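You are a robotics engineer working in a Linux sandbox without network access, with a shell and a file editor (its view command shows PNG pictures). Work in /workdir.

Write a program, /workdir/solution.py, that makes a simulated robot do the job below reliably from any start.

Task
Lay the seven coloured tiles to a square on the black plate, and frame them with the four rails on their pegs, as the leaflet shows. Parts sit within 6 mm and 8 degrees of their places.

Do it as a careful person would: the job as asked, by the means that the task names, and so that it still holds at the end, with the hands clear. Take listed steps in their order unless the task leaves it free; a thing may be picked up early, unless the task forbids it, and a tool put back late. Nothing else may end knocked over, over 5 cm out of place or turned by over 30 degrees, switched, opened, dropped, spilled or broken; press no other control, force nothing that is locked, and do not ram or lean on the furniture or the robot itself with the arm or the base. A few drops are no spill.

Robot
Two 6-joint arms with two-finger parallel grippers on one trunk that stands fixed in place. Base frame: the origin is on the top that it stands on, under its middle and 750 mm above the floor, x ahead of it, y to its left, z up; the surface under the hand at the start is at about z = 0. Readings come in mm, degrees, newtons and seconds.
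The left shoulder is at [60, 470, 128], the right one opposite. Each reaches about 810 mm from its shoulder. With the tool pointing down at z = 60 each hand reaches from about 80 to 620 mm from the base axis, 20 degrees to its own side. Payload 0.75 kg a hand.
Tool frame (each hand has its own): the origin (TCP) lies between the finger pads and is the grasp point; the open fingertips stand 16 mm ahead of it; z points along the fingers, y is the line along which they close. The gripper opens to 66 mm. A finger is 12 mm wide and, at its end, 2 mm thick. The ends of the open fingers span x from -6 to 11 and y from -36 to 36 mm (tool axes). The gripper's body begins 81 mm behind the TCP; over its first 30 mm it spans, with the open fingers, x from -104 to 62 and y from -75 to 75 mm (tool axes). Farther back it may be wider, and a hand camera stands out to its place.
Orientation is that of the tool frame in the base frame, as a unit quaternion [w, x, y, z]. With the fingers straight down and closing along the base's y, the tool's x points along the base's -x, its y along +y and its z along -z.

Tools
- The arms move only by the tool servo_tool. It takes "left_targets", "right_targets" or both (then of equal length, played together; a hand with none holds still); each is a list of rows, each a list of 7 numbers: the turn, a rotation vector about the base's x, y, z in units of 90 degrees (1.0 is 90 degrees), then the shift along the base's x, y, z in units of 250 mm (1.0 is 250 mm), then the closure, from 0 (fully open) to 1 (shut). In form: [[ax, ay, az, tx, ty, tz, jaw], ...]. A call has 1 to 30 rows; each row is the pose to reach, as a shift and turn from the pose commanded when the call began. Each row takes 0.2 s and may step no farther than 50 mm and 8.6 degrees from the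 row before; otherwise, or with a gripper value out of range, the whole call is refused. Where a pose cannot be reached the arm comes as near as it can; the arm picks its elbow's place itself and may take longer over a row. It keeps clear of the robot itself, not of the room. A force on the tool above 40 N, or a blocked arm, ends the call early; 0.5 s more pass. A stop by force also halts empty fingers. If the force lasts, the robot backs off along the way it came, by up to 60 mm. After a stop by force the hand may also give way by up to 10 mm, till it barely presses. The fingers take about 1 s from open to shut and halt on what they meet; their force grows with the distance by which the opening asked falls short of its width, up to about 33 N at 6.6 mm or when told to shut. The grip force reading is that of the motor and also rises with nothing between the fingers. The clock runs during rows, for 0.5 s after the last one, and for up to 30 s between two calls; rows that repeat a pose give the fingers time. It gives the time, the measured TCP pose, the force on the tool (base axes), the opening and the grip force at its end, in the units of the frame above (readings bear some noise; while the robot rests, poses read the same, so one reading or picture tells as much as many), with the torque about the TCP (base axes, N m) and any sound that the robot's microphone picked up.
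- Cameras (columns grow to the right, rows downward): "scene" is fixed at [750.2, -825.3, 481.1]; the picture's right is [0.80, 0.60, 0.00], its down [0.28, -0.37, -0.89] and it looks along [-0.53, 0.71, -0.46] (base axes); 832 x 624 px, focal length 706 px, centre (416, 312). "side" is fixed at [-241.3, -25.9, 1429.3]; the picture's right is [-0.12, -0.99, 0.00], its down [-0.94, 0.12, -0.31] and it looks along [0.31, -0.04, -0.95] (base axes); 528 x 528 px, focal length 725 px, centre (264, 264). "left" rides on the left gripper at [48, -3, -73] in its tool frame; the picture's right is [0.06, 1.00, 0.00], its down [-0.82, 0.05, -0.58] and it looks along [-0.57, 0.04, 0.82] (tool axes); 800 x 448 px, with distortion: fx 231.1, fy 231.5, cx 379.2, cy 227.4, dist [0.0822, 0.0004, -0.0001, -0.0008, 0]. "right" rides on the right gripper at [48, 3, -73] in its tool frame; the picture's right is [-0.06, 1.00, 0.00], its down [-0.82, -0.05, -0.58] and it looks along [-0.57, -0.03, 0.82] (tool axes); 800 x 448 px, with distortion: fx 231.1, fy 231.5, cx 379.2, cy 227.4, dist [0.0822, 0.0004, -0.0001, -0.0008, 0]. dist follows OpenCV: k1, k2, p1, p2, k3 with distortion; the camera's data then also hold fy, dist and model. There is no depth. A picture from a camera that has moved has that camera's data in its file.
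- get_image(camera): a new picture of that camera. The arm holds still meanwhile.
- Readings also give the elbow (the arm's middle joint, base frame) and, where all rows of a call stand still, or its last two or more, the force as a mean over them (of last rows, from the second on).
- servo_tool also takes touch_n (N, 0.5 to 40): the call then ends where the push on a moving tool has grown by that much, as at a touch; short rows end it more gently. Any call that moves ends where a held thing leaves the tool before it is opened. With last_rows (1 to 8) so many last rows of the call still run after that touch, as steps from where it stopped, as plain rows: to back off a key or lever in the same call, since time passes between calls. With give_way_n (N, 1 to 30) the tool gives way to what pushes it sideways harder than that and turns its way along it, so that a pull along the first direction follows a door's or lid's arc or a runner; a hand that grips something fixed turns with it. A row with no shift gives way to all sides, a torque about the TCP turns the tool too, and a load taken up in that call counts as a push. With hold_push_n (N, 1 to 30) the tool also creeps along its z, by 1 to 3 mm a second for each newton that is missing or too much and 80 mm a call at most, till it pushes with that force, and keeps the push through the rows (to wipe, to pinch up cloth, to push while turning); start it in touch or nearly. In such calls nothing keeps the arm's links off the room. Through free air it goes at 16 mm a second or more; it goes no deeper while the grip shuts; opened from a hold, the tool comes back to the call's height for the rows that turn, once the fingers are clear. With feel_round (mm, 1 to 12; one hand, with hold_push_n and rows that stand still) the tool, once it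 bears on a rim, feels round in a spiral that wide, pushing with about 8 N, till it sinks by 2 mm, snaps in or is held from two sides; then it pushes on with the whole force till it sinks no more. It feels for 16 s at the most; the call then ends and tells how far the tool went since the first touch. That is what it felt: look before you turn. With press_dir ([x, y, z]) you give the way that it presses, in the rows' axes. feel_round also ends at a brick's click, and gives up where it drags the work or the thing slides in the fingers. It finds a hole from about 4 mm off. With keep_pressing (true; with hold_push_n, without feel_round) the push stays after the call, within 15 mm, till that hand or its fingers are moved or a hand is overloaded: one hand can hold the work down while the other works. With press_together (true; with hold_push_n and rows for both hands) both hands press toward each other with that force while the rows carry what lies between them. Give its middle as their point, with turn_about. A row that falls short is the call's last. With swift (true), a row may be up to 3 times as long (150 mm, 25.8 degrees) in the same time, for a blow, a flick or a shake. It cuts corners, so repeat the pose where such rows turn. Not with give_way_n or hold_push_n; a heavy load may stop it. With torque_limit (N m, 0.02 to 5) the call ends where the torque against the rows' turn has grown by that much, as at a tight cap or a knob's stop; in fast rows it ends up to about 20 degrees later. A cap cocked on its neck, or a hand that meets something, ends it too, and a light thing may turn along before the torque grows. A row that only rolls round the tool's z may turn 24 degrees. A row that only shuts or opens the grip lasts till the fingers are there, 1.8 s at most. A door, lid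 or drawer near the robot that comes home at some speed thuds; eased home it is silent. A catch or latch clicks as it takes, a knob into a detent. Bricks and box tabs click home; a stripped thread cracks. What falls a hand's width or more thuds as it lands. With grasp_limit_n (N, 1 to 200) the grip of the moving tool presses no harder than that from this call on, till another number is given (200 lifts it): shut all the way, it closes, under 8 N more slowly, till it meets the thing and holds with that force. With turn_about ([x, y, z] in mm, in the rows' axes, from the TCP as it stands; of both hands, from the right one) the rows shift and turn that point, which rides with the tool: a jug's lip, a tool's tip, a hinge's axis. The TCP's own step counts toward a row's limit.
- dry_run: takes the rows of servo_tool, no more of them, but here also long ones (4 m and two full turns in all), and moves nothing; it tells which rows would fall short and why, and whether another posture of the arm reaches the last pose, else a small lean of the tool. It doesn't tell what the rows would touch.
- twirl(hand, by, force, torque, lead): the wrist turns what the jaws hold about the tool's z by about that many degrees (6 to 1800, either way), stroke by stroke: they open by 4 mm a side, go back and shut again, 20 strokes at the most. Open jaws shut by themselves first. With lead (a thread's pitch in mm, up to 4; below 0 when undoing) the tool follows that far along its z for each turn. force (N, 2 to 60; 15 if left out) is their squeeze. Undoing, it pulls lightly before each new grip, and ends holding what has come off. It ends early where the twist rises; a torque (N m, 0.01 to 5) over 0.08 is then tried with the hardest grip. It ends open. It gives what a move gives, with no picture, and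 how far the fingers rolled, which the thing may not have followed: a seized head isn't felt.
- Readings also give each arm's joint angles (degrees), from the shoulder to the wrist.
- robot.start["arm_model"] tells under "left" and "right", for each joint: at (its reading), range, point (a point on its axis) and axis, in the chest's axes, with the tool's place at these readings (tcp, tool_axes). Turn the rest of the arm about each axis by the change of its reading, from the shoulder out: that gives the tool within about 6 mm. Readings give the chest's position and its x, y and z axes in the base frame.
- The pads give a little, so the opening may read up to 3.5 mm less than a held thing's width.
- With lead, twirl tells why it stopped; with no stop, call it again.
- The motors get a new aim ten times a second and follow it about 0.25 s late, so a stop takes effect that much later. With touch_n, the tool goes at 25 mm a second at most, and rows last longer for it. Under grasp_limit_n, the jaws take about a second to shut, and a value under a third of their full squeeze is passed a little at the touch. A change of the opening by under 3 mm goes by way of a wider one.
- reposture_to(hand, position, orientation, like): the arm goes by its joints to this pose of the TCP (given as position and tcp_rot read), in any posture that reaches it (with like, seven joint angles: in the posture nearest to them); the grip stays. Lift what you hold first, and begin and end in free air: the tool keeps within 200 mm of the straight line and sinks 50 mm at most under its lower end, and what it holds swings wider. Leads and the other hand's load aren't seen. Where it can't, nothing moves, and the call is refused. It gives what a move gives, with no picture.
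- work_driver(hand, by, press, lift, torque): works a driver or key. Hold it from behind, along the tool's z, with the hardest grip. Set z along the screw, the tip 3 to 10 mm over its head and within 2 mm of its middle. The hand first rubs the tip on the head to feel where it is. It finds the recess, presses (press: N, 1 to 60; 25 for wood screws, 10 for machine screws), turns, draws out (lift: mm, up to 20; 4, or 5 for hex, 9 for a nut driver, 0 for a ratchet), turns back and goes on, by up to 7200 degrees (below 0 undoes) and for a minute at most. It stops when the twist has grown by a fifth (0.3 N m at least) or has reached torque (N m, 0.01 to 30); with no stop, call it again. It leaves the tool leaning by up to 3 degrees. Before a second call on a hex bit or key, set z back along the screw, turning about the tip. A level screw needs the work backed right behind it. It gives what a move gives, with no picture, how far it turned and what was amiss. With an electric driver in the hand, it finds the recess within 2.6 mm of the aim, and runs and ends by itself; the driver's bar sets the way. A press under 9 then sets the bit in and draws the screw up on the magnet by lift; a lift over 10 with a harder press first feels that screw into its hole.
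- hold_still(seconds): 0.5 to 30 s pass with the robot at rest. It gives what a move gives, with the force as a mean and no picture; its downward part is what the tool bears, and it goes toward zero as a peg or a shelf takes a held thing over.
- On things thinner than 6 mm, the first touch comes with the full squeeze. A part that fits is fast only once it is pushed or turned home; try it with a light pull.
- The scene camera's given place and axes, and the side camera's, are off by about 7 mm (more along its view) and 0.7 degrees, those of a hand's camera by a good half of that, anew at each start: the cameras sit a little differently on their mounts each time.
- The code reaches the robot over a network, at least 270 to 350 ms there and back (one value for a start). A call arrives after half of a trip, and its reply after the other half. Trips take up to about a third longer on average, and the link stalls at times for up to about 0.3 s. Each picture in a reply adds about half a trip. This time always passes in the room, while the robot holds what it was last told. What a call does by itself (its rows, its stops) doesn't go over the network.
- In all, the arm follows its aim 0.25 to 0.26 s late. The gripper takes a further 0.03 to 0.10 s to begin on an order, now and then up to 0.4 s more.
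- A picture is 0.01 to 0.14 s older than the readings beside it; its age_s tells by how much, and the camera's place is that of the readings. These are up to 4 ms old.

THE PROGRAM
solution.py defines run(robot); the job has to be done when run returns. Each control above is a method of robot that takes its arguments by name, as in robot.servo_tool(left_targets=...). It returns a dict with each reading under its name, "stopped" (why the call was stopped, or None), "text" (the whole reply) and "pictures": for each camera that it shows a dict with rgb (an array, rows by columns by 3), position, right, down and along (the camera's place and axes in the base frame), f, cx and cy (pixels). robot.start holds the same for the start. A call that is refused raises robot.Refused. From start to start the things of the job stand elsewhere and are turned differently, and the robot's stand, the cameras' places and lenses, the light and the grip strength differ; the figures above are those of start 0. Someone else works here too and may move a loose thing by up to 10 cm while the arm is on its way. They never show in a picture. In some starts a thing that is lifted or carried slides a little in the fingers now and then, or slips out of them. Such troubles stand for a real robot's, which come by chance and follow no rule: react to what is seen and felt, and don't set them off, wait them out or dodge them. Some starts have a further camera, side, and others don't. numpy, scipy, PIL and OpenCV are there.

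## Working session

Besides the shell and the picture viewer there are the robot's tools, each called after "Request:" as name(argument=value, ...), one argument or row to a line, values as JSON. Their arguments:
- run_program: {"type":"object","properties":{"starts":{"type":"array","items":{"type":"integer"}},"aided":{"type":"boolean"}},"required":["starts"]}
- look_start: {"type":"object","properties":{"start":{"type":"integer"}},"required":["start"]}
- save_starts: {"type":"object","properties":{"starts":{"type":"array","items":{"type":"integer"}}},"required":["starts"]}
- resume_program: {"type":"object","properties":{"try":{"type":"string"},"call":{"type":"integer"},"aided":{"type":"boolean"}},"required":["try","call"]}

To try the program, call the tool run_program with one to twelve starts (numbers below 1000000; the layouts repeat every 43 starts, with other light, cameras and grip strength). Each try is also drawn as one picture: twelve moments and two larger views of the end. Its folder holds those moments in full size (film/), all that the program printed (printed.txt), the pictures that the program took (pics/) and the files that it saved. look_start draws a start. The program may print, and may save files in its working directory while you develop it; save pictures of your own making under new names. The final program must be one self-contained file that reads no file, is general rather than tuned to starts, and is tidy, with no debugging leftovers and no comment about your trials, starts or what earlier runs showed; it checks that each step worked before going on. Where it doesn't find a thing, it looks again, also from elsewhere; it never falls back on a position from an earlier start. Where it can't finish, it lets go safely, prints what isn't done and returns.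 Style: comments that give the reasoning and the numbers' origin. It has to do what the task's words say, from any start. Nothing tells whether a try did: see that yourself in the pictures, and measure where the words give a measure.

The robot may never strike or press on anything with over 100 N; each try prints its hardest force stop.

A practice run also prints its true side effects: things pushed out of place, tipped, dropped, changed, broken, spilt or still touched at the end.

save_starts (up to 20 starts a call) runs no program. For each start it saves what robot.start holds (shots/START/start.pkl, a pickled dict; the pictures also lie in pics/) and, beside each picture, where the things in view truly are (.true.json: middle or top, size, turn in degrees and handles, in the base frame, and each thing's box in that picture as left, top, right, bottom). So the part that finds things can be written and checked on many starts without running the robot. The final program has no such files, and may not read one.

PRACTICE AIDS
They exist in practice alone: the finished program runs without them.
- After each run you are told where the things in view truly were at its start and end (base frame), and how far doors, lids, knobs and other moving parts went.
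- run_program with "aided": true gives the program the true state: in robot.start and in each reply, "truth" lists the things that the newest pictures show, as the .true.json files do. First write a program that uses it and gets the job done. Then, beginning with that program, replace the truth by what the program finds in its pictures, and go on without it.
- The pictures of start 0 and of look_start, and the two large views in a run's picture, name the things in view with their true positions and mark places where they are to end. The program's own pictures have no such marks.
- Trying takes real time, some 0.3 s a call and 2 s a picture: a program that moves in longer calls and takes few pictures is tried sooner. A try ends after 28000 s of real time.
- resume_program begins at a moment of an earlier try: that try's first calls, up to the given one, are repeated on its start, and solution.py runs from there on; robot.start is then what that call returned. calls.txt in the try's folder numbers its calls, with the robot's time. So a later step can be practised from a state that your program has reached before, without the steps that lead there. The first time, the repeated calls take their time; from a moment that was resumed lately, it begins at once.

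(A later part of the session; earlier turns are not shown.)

```bash
cd /workdir && cat src/p9_eyes.py src/p6_scene.py
```

```text
# ------------------------------------------------------- looking and finding

def view_pose(target, yaw, pitch, roll, distance):
    """A hand pose that has the target in the clear part of the picture, above the fingers."""
    T = hand_pose((0, 0, 0), yaw, pitch, roll)
    return moved(T, target - apply(T, (45.0, 0, -94) + distance * np.array([-0.17, 0, 0.985])))


class Eyes(Hands):
    """Getting to know the table at the start, finding parts again, and checking those that are laid."""

    def get_to_know(self):
        """Look over the table with both hands, and calibrate them on their fingers and the plate."""
        scene, shots = self.scene, []
        for arm in self.arms:
            self.active = arm
            self.park()
        for arm in self.arms:
            own = self.sweep(arm)
            self.travel(arm, hand_pose((200, 260 * arm.side, 160), -90 * DEG * arm.side, -20 * DEG))
            arm.set_gap(16)
            arm.mount = find_mount(own + [arm.look()], arm.mount)
            arm.tint = np.median([shot.table / shot.table[1] for shot in own], axis=0) * TABLE_COLOUR[1] / TABLE_COLOUR
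            arm.aim_gap(OPEN)
            shots += own
        for shot in shots:
            shot.update()
        plate = spot_plate([shot for shot in shots if abs(shot.hand[1, 3]) < 300])
        views = []
        for arm in self.arms[::-1]:
            plate = self.calibrate_arm(arm, plate, views)
        shots += [shot for shot, _, _ in views]
        for shot in shots:
            shot.update()
        scene.anchor = plate
        scene.set_plate(plate)
        scene.find_leaflet(shots)
        scene.survey(shots)
        for arm in self.arms[::-1]:
            self.touch_plate(arm)
        keep(self)

    def touch_plate(self, arm):
        """The pictures leave the fingers' length open by a millimetre or two: a touch on the plate tells it."""
        scene = self.scene
        spots = [scene.plate.T @ hand_pose((x, y, PLATE_TOP), yaw * DEG)
                 for x, y, yaw in product((-70, -30, 10), (-75, -30, 10, 50), range(0, 360, 45))]
        spots = [T for T in spots if finger_room(T, (0, 0), scene.low_things(scene.plate, scene.board)) > 10]
        # From there the camera should look across the plate, as it will at work.
        spot = min(spots, key=lambda T: self.planner.cost(arm, T) + norm(apply(T, (-30, 0, 0)) - scene.plate.middle) / 30)
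        place = inv(scene.plate.T) @ spot
        arm.aim_gap(0)
        self.hover(arm, spot)
        spot = scene.plate.T @ place
        for height in (20, 6):
            arm.land(raised(spot, height), 0.9)
        arm.go(raised(spot, -3.5), step=1.5, trust=0.0)         # presses with about 10 N
        length = arm.hand[2, 3] - spot[2, 3]
        note("touch", arm.name, place[:2, 3], yaw_of(place @ DOWN) / DEG, float(length), arm.force)
        arm.rise(45)
        arm.aim_gap(OPEN)
        if -2 < length < 3.5:
            arm.lengthen(length)

    def sweep(self, arm):
        """Pictures of this arm's half of the table, from well above all that stands on it."""
        shots = []
        arm.aim_gap(OPEN)
        for y, pitch in ((480, 0), (360, 0), (240, 0), (120, 0), (100, 24)):
            self.travel(arm, hand_pose((290, y * arm.side, 205 - 1.2 * pitch), -90 * DEG * arm.side, pitch * DEG))
            shots.append(arm.look())
        return shots

    def calibrate_arm(self, arm, plate, views):
        """Add this arm's views of the plate, from many sides, and refit its errors after each."""
        toward = unit((plate[:3, 3] - arm.shoulder) * (1, 1, 0))
        before, misses = len(views), np.zeros(1)
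        for yaw, pitch, roll, distance in ((0, 15, 0, 290), (55, 10, 20, 260), (100, -10, 25, 230), (25, 10, 0, 190),
                                           (-55, 10, -20, 260), (-100, -10, -25, 230)):
            T = view_pose(plate[:3, 3], arm.bearing(plate[:3, 3]) + yaw * DEG, pitch * DEG, roll * DEG, distance)
            places = (moved(T, -k * toward) for k in range(0, 200, 5))
            # The leaflet, not yet measured, stands behind the plate: the hand stays short of the plate's middle.
            T = next((T for T in places if self.planner.cost(arm, raised(T, -20)) < 7
                      and T[0, 3] < plate[0, 3] + 10), None)
            if T is None:
                continue
            self.travel(arm, T)
            shot = arm.look()
            rough = len(views) < before + 2
            guess, reaches = (spot_plate([shot]), (24, 14, 8, 5, 3, 2)) if rough else (plate, (10, 6, 3, 2))
            seen, information, good, _ = catch_plate(shot, guess, spread(15, 15, 5, 5), reaches)
            note(arm.name, yaw, "n", good, twist_of(inv(plate) @ seen) / [1, 1, 1, DEG, DEG, DEG])
            if good > 50:
                views.append((shot, inv(shot.camera) @ seen, information))
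                plate, misses = calibrate(self.arms, views, plate)
        while misses.max() > 4 and len(views) > before:         # sound views miss by about 1
            del views[misses.argmax()]
            plate, misses = calibrate(self.arms, views, plate) if views else (plate, np.zeros(1))
        note("calibrated", arm.name, misses, arm.errors / np.r_[[DEG] * 6, [1] * 6, [DEG] * 3])
        if len(views) < before + 4:
            raise Trouble(f"the {arm.name} camera's views of the plate do not agree")
        return plate

    def look_round(self, point, height, sides=2):
        """Look for the missing parts round a point. Returns the pictures."""
        scene, shots = self.scene, self.examine(point, height, sides)
        if not shots:
            return shots
        if not self.plate_seen:
            self.find_plate()
        grid = Grid(point[0] - 200, point[0] + 200, point[1] - 200, point[1] + 200, 2.5)
        layers = {z: scene.views(shots, grid, z) for z in range(5, 42, 6)}
        for part in scene.missing() * 2:        # twice, since a part that lies on another helps to explain it
            if part.T is None:
                scene.spot(part, layers, grid)
                part.laid = part.T is not None and self.in_place(part)
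        scene.chart(scene.views(shots, scene.grid, 4), 4)
        return shots

    def search_all_over(self):
        """Look over the whole table from above, and then spot by spot from close by."""
        scene, missing = self.scene, self.scene.missing()
        scene.survey([shot for arm in self.arms for shot in self.sweep(arm)])
        for part in missing:
            part.laid = part.T is not None and self.in_place(part)
            if part.T is None and part.hint is not None:
                self.look_round(part.hint, 85)
        for y, x in product(range(-390, 391, 130), (110, 240, 370, 500)):
            if scene.missing():
                self.look_round(np.array([x, y, 0.0]), 110)

    def examine(self, point, height, sides=2):
        """Close pictures of a place from several sides; the loose parts there are measured anew."""
        shots = list(islice(self.overlook(point, height), sides))
        for shot in shots:
            self.review(shot, point, 120)
        return shots

    def lies_flat(self, part):
        return abs(self.offset(part)[2]) < 2.3 and tilt_of(self.place_of(part)) < 2.5 * DEG

    def in_place(self, part):
        """Whether a rail sits on its pegs, or a tile can be slid home; its edge may still ride on a neighbour."""
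        if part.is_rail:
            part.home = min(RAIL_HOMES, key=lambda home: norm(home[:2, 3] - self.place_of(part)[:2, 3]))
        x, y, z, yaw = self.offset(part)
        if part.is_rail:
            return bool(np.hypot(x, y) < 3 and abs(yaw) < 3 and self.lies_flat(part))
        return bool(np.hypot(x, y) < 26 and abs(yaw) < 15 and abs(z) < 4 and tilt_of(part.T) < 12 * DEG and not part.flipped)

    def inspect(self):
        """Measure the laid parts from two sides or more, which also shows if one rides on another."""
        scene, shots, cameras = self.scene, [], []
        unsure = laid = [part for part in scene.parts if part.laid]
        for shot in self.overlook(scene.anchor[:3, 3], 105):
            if not self.plate_seen:
                before = scene.anchor
                self.find_plate()
                if norm(scene.anchor[:2, 3] - before[:2, 3]) > 5:
                    return self.inspect()
                continue
            # Pictures from different postures agree best if each is referred to the plate that it shows.
            shots.append(shot)
            cameras.append(inv(scene.plate.T) @ shot.camera)
            scene.set_plate(scene.anchor)
            for view, camera in zip(shots, cameras):
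                view.camera = scene.anchor @ camera
            if len(shots) > 1:
                unsure = [part for part in unsure if not scene.measure(part, shots, part.T, (9, 6, 4, 2, 2), 0.6)]
                if not unsure:
                    break
        for part in laid:
            note("  inspected", part.name, self.offset(part), tilt_of(part.T) / DEG, part in unsure)
            part.laid = self.in_place(part)
            if part in unsure and not covers(shots, part, scene.parts):
                part.lose()
        if not all(part.laid for part in laid):
            raise Trouble(" and ".join(str(part) for part in laid if not part.laid) + " left the proper place")


# ----------------------------------------------------------------- the scene

LEAFLET_HALF, LEAFLET_LENGTH, LEAFLET_LEAN = 211.0, 300.0, 28 * DEG     # an A3 sheet on a stand
BOARD_TOP = 10.0


class Scene:
    """What lies where on the table, as far as the pictures have shown it."""

    def __init__(self):
        self.plate = Body(box(-1, 1, -1, 1) * PLATE_HALF, PLATE_TOP)
        self.anchor = None          # the plate's level pose, which each picture then refines
        self.pegs = [Body(ring(PEG_RADIUS + 0.2, 8), PEG_TOP) for _ in PEGS]
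        self.board = Body(box(-95, 95, -100, 100), BOARD_TOP)
        ridge = LEAFLET_LENGTH * np.array([np.sin(LEAFLET_LEAN), np.cos(LEAFLET_LEAN)])
        self.leaflet = Body(np.array([(0, 0), (210, 0), ridge]), 2 * LEAFLET_HALF)      # lies on its side
        self.tiles = {name: Part(name) for name in TILES}
        self.rails = [Part("rail") for _ in range(4)]
        self.parts = [*self.tiles.values(), *self.rails]
        self.grid = Grid(-60, 680, -520, 520, 2.5)
        self.known = np.zeros(self.grid.shape, bool)      # cells that show the bare table or one of these things

    def set_plate(self, T):
        for part in self.parts:
            if part.laid:
                part.T = T @ inv(self.plate.T) @ part.T
        self.plate.T = T
        for peg, place in zip(self.pegs, PEGS):
            peg.T = T @ flat(*place)

    def low_things(self, *but):
        return [b for b in (self.plate, self.board, *self.pegs, *self.parts) if b.T is not None and b not in but]

    def missing(self):
        return [part for part in self.parts if part.T is None]

    def loose(self):
        return [part for part in self.parts if part.T is not None and not part.laid]

    def floor_at(self, point):
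        """Height of the plate, board or table under a point."""
        return max([b.height for b in (self.plate, self.board)
                    if b.T is not None and outside(point, b.footprint) < 0], default=0.0)

    def find_leaflet(self, shots):
        """Slide the sheet's outline about behind the plate until white paper ends just there."""
        papers = []
        for shot in shots:
            rgb = np.float32(shot.rgb / shot.arm.tint)
            top = rgb.max(axis=2)
            papers.append(ramp(np.ptp(rgb, axis=2) / (top + 1), 0.25, 0.15) * ramp(top, 110, 150))

        def border(inset):
            half = LEAFLET_HALF - inset
            face = [(0, y, inset) for y in np.linspace(-200, 200, 40)] + \
                [(0, y, z) for y in (-half, half) for z in np.linspace(10, 230, 30)]
            return np.array(face) @ rot_y(LEAFLET_LEAN).T

        inner, outer = (np.vstack([border(sign * d) for d in (2, 5, 10)]) for sign in (1, -1))

        def contrast(x):
            total = 0
            for shot, paper in zip(shots, papers):
                a, b = (shot.project(apply(self.plate.T @ flat(*x), p)) for p in (inner, outer))
                both = shot.sees(a) & shot.sees(b)
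                total += paper[tuple(np.int32(a[both] + 0.5).T[::-1])].sum()
                total -= paper[tuple(np.int32(b[both] + 0.5).T[::-1])].sum()
            return total

        x = np.array([PLATE_HALF + 70, 0.0, 0.0])
        for ranges in ((70, 200, 20 * DEG), (30, 100, 6 * DEG), (8, 12, 2 * DEG)):
            for step in np.diag(ranges):
                x = max((x + k * step for k in np.linspace(-1, 1, 41)), key=contrast)
        note("leaflet", x, float(contrast(x)))
        if contrast(x) > 100:
            self.leaflet.T = self.plate.T @ flat(*x) @ pose(rot_x(np.pi / 2), (0, LEAFLET_HALF, 0))

    def views(self, shots, grid, z):
        """Each picture as it falls on the plane at height z, with a weight for each cell."""
        points = np.dstack([grid.points, np.full(grid.shape, z)])
        result = []
        for shot in shots:
            rgb, seen = grid.view(shot, z)
            eye = shot.camera[:3, 3]
            if self.leaflet.T is not None:
                seen &= ~self.leaflet.hides(eye, points)
            glare = ramp(rgb.min(axis=-1), 190, 235)
            result.append((shot, rgb, seen * (1.02 - glare) * ramp(norm(points - eye, axis=-1), 520, 200) ** 2))
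        return result

    @staticmethod
    def evidence(views, name):
        """From -1 to 1 for each cell, whether it has the named colour; 0 where no picture tells."""
        votes = sum(weight * (2 * coloured(shot, rgb, name) - 1) for shot, rgb, weight in views)
        return votes / (sum(weight for _, _, weight in views) + 0.01)

    def survey(self, shots):
        """Find the board, the bare table and all parts that are still unknown."""
        low, high = self.views(shots, self.grid, 4), self.views(shots, self.grid, 16)
        if self.board.T is None:
            middle = self.views(shots, self.grid, BOARD_TOP)
            evidence = np.maximum(self.evidence(middle, "board"), -0.5 - 0.5 * self.evidence(middle, "table"))
            evidence[self.grid.mask(self.plate.footprint)] = -1
            score, x, y, yaw = self.grid.match(evidence, self.board.outline, 10, np.arange(-90, 90, 2) * DEG)
            note("board", float(score), x, y, yaw / DEG)
            self.board.T = flat(x, y, yaw) if score > 0.3 else None
        for part in self.parts * 2:         # twice, since a part that lies on another helps to explain it
            if part.T is None:
                self.spot(part, {16: high} if part.is_rail else {4: low}, self.grid)
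        self.chart(low, 12)

    def chart(self, views, margin):
        """Take as known what shows the bare table, and the things found with a margin for their shadows."""
        self.known |= self.evidence(views, "table") > 0.2
        brush = np.ones((2 * round(margin / self.grid.cell) + 1,) * 2, np.uint8)
        for body in self.low_things():
            self.known |= cv2.dilate(np.uint8(self.grid.mask(body.footprint)), brush) > 0

    def spot(self, part, layers, grid):
        """Match the part's shape to its colour's patches, and keep the first whose outline fits.

        layers holds the views for each height at which the part's top may be.
        """
        evidence = {z: self.evidence(views, part.name) for z, views in layers.items()}
        for other, layer in product(self.parts, evidence.values()):
            if other is not part and other.T is not None:
                # Another part may hide this one, or lie under it; a rail is never found twice.
                there = grid.mask(other.footprint)
                layer[there] = -1 if other.name == part.name else 0.7 * layer[there].clip(0)
        yaws = np.arange(0, 360 / part.folds, 3 if part.is_rail else 8) * DEG
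        for attempt in range(3):
            score, x, y, yaw, z, flipped = max((*grid.match(evidence[z], outline_of(part.name, flipped), 6, yaws), z, flipped)
                                               for z, flipped in product(layers, {False, part.name == "red"}))
            if score < 0.2:
                break
            if flipped != part.flipped:
                part.shape(flipped)
            guess = flat(x, y, yaw, max(z - part.height, self.floor_at(np.array([x, y]))))
            if not attempt:
                part.hint = guess[:3, 3]
            shots = sorted((shot for shot, _, _ in layers[z]),
                           key=lambda shot: -np.mean(shot.sees(shot.project(apply(guess, part.corners))))
                           / norm(shot.camera[:3, 3] - guess[:3, 3]) ** 2)[:3]
            there = grid.mask(hull(apply(guess, part.corners)))
            if evidence[z][there].mean() > 0.15 and self.measure(part, shots, guess, (9, 6, 4, 2, 2)):
                note("spot", part.name, float(score), z, flipped, float(evidence[z][there].mean()), part.middle, tilt_of(part.T) / DEG)
                return
            for layer in evidence.values():
                layer[there] = -1

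    def spot_on_edge(self, part, shots):
        """Where a fallen tile stands on an edge, with x across it: a thin line has its colour from foot to top."""
        x, y = part.last[:2]
        grid, floor = Grid(x - 100, x + 100, y - 100, y + 100, 1.0), self.floor_at(part.last[:2])
        possible, shown = np.ones(grid.shape, bool), np.zeros(grid.shape, int)
        for height in (5, 11, 17):
            for shot, rgb, weight in self.views(shots, grid, floor + height):
                shaded = np.max([coloured(shot, gain * rgb, part.name) for gain in (1, 1.4, 2)], axis=0)
                there = cv2.dilate(np.uint8(shaded > 0.5), np.ones((3, 3), np.uint8)) > 0
                possible &= there | (weight == 0)
                shown += there & (weight > 0)
        count, labels = cv2.connectedComponents(np.uint8(possible & (shown >= 3)))
        for patch in (labels == label for label in range(1, count)):
            if np.sum(shown[patch] >= 6) > 100:
                (across, along), axes = np.linalg.eigh(np.cov(grid.points[patch].T))
                note("  on edge", grid.points[patch].mean(axis=0), patch.sum(), np.sqrt([across, along]))
                if across < 3 ** 2 and along > 9 ** 2:      # a toy cube of the same colour is 7 mm each way
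                    return flat(*grid.points[patch].mean(axis=0), np.arctan2(axes[1, 0], axes[0, 0]), floor)
        return None

    def propped(self, part, T):
        """Whether the part, at T, rests on the edge of something or on another part."""
        footprint, middle = hull(apply(T, part.corners)), apply(T, (0, 0, part.height / 2))

        def under(body):
            if body not in self.parts:
                return outside(middle, body.footprint) > -3
            return body.middle[2] < middle[2] or body.laid and not (part.laid and part.is_rail >= body.is_rail)

        # The board's edge is known to some 5 mm only; a slanting part just beside it most likely leans on it.
        margin = 6 if 12 * DEG < tilt_of(T) < 60 * DEG else -1.5
        return any(gap_between(footprint, body.footprint) < margin and under(body)
                   for body in self.low_things(part, *self.pegs))

    def measure(self, part, shots, guess, reaches, least=0.5):
        """Fit a part that lies somewhere, and keep its pose if the pictures bear it out.

        The right pose mostly explains 0.9 of the outline, a wrong roll of a rail only one
        of its long edges. Where two poses do equally well, the plainer one is taken.
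        """
        def level(T, on_side=False):
            """On a floor of known height, three of the six unknowns are settled."""
            doubt = np.diag([4, 0.7, 4, 0.004, 0.05, 0.004]) ** 2 if on_side else spread(4, 0.7, 0.2, 3)
            T = part.resting(T, self.floor_at(T[:2, 3]), np.pi / 2 * on_side)
            fit = fit_part(shots, part, T, doubt, reaches, self.parts)
            return fit[1] - 0.3 * self.propped(part, fit[0]) - 0.1 * on_side, fit

        def slanting(T):
            doubt = spread(5, 5, 6, 6) if part.is_rail and not part.laid else spread(5, 3, 3, 6)
            fit = fit_part(shots, part, T, doubt, reaches, self.parts)
            return fit[1] - (0.06 if self.propped(part, fit[0]) else 0.26) - 0.08 * ramp(tilt_of(fit[0]) / DEG, 12, 30), fit

        floor = self.floor_at(guess[:2, 3])
        rated = [level(guess)]
        if part.laid:       # it has most likely stayed; a wide search may take the shade of a rail for its edge
            fit = fit_part(shots, part, part.resting(guess, floor, 0), spread(1.5, 0.7, 0.2, 1.5), (3, 2, 2), self.parts)
            rated.append((fit[1] + 0.03, fit))
        elif tilt_of(guess) > 4 * DEG:      # a slant that was seen before is not given up for one that does no better
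            fit = fit_part(shots, part, guess, spread(4, 4, 1, 3), reaches, self.parts)
            rated.append((fit[1] - 0.06, fit))
        if max(rating for rating, _ in rated) < 0.93:
            rolls = (0, 35, -35, 90) if part.is_rail and not part.laid else (0,)
            starts = [part.resting(guess, floor, roll * DEG) for roll in rolls]
            starts += [guess] * bool(tilt_of(guess) > DEG or guess[2, 3] > floor + 2)
            if not part.laid and self.propped(part, starts[0]):
                starts.append(raised(starts[0], TILE_HEIGHT))
            loose = [slanting(start) for start in starts]
            T = max(loose, key=lambda item: item[1][1])[1][0]
            rated += loose + [level(T, tilt_of(T) > 60 * DEG)]
        T, support, doubt = max(rated, key=lambda item: item[0])[1]
        note("  measure", part.name, T[:3, 3], yaw_of(T) / DEG, "tilt", tilt_of(T) / DEG, float(support), float(doubt), np.array([r[0] for r in rated]))
        if support > least and doubt < 4:
            part.T = T if T[2, 2] > 0 else part.rolled(T, np.pi)
            return True
        return False

    def lying_on(self, part):
        """The parts that overlap this one from above."""
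        return [other for other in self.parts if other is not part and other.T is not None
                and other.middle[2] > part.middle[2] + 1 and gap_between(part.footprint, other.footprint) < -1.5]

    def refit_plate(self, shot):
        """Follow the plate, which is loose and also seems to shift a little with the arm's posture.

        Returns whether the picture shows it where it is now taken to be.
        """
        T, _, good, wanted = near = fit_plate(shot, self.anchor, spread(0.8, 0.6, 0.15, 0.25), (4, 2), self.parts)
        if good < 0.9 * wanted or norm(T[:2, 3] - self.anchor[:2, 3]) > 1.2:
            wide = fit_plate(shot, self.anchor, spread(4, 0.6, 0.15, 1.5), (12, 8, 4, 2), self.parts)
            if firmness(wide) > firmness(near):
                T, _, good, wanted = wide
                self.anchor = flat(*T[:2, 3], yaw_of(T))
        note("  plate", self.anchor[:2, 3], twist_of(inv(self.anchor) @ T) / [1, 1, 1, DEG, DEG, DEG], good, wanted)
        self.set_plate(T)
        return good >= 0.6 * wanted - 4

    def strange(self, points):
        """The share of the ground under these points' hull that may bear something unknown."""
        there = self.grid.mask(hull(points))
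        return 1 - self.known[there].sum() / max(there.sum(), 1)

    def room(self, bodies=()):
        """For each cell, how far it is from anything unknown and from these bodies."""
        free = cv2.medianBlur(np.uint8(self.known), 5)
        for body in bodies:
            free[self.grid.mask(body.footprint)] = 0
        return cv2.distanceTransform(free, cv2.DIST_L2, 3) * self.grid.cell

    def can_slide(self, part, shift):
        """Whether the part, slid by the shift, meets nothing that is known and ends on the bare table."""
        start, end = part.footprint, part.footprint + shift[:2]
        bottom = apply(part.T, part.corners)[:, 2].min()
        for body in self.low_things(part):
            before, between, after = (gap_between(p, body.footprint) for p in (start, hull(np.vstack([start, end])), end))
            if after < 10 or body.top > bottom + 1 and between < min(before, 4) - 0.5:
                return False
        return self.strange(end) < 0.05

    def free_places(self, part, yaw):
        """Poses in which the part would lie flat on the table or the board, with room for fingers."""
        points = self.grid.points[::5, ::5].reshape(-1, 2)
        outline = part.outline @ rot_z(yaw)[:2, :2].T
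        rim = np.vstack([outline, (outline + np.roll(outline, 1, axis=0)) / 2])[:, None] + points
        floor = np.where(self.room()[self.grid.index(rim)].min(axis=0) > 20, 0.0, np.nan)
        for body in self.low_things(part):
            inside = (outside(rim, body.footprint).max(axis=0) < -6) & (body is self.board)
            floor[(gap_between(outline, body.footprint, points) < 14) & ~inside] = np.nan
            floor[inside] += body.height
        return [flat(x, y, yaw, z) for (x, y), z in zip(points, floor) if z >= 0]
```

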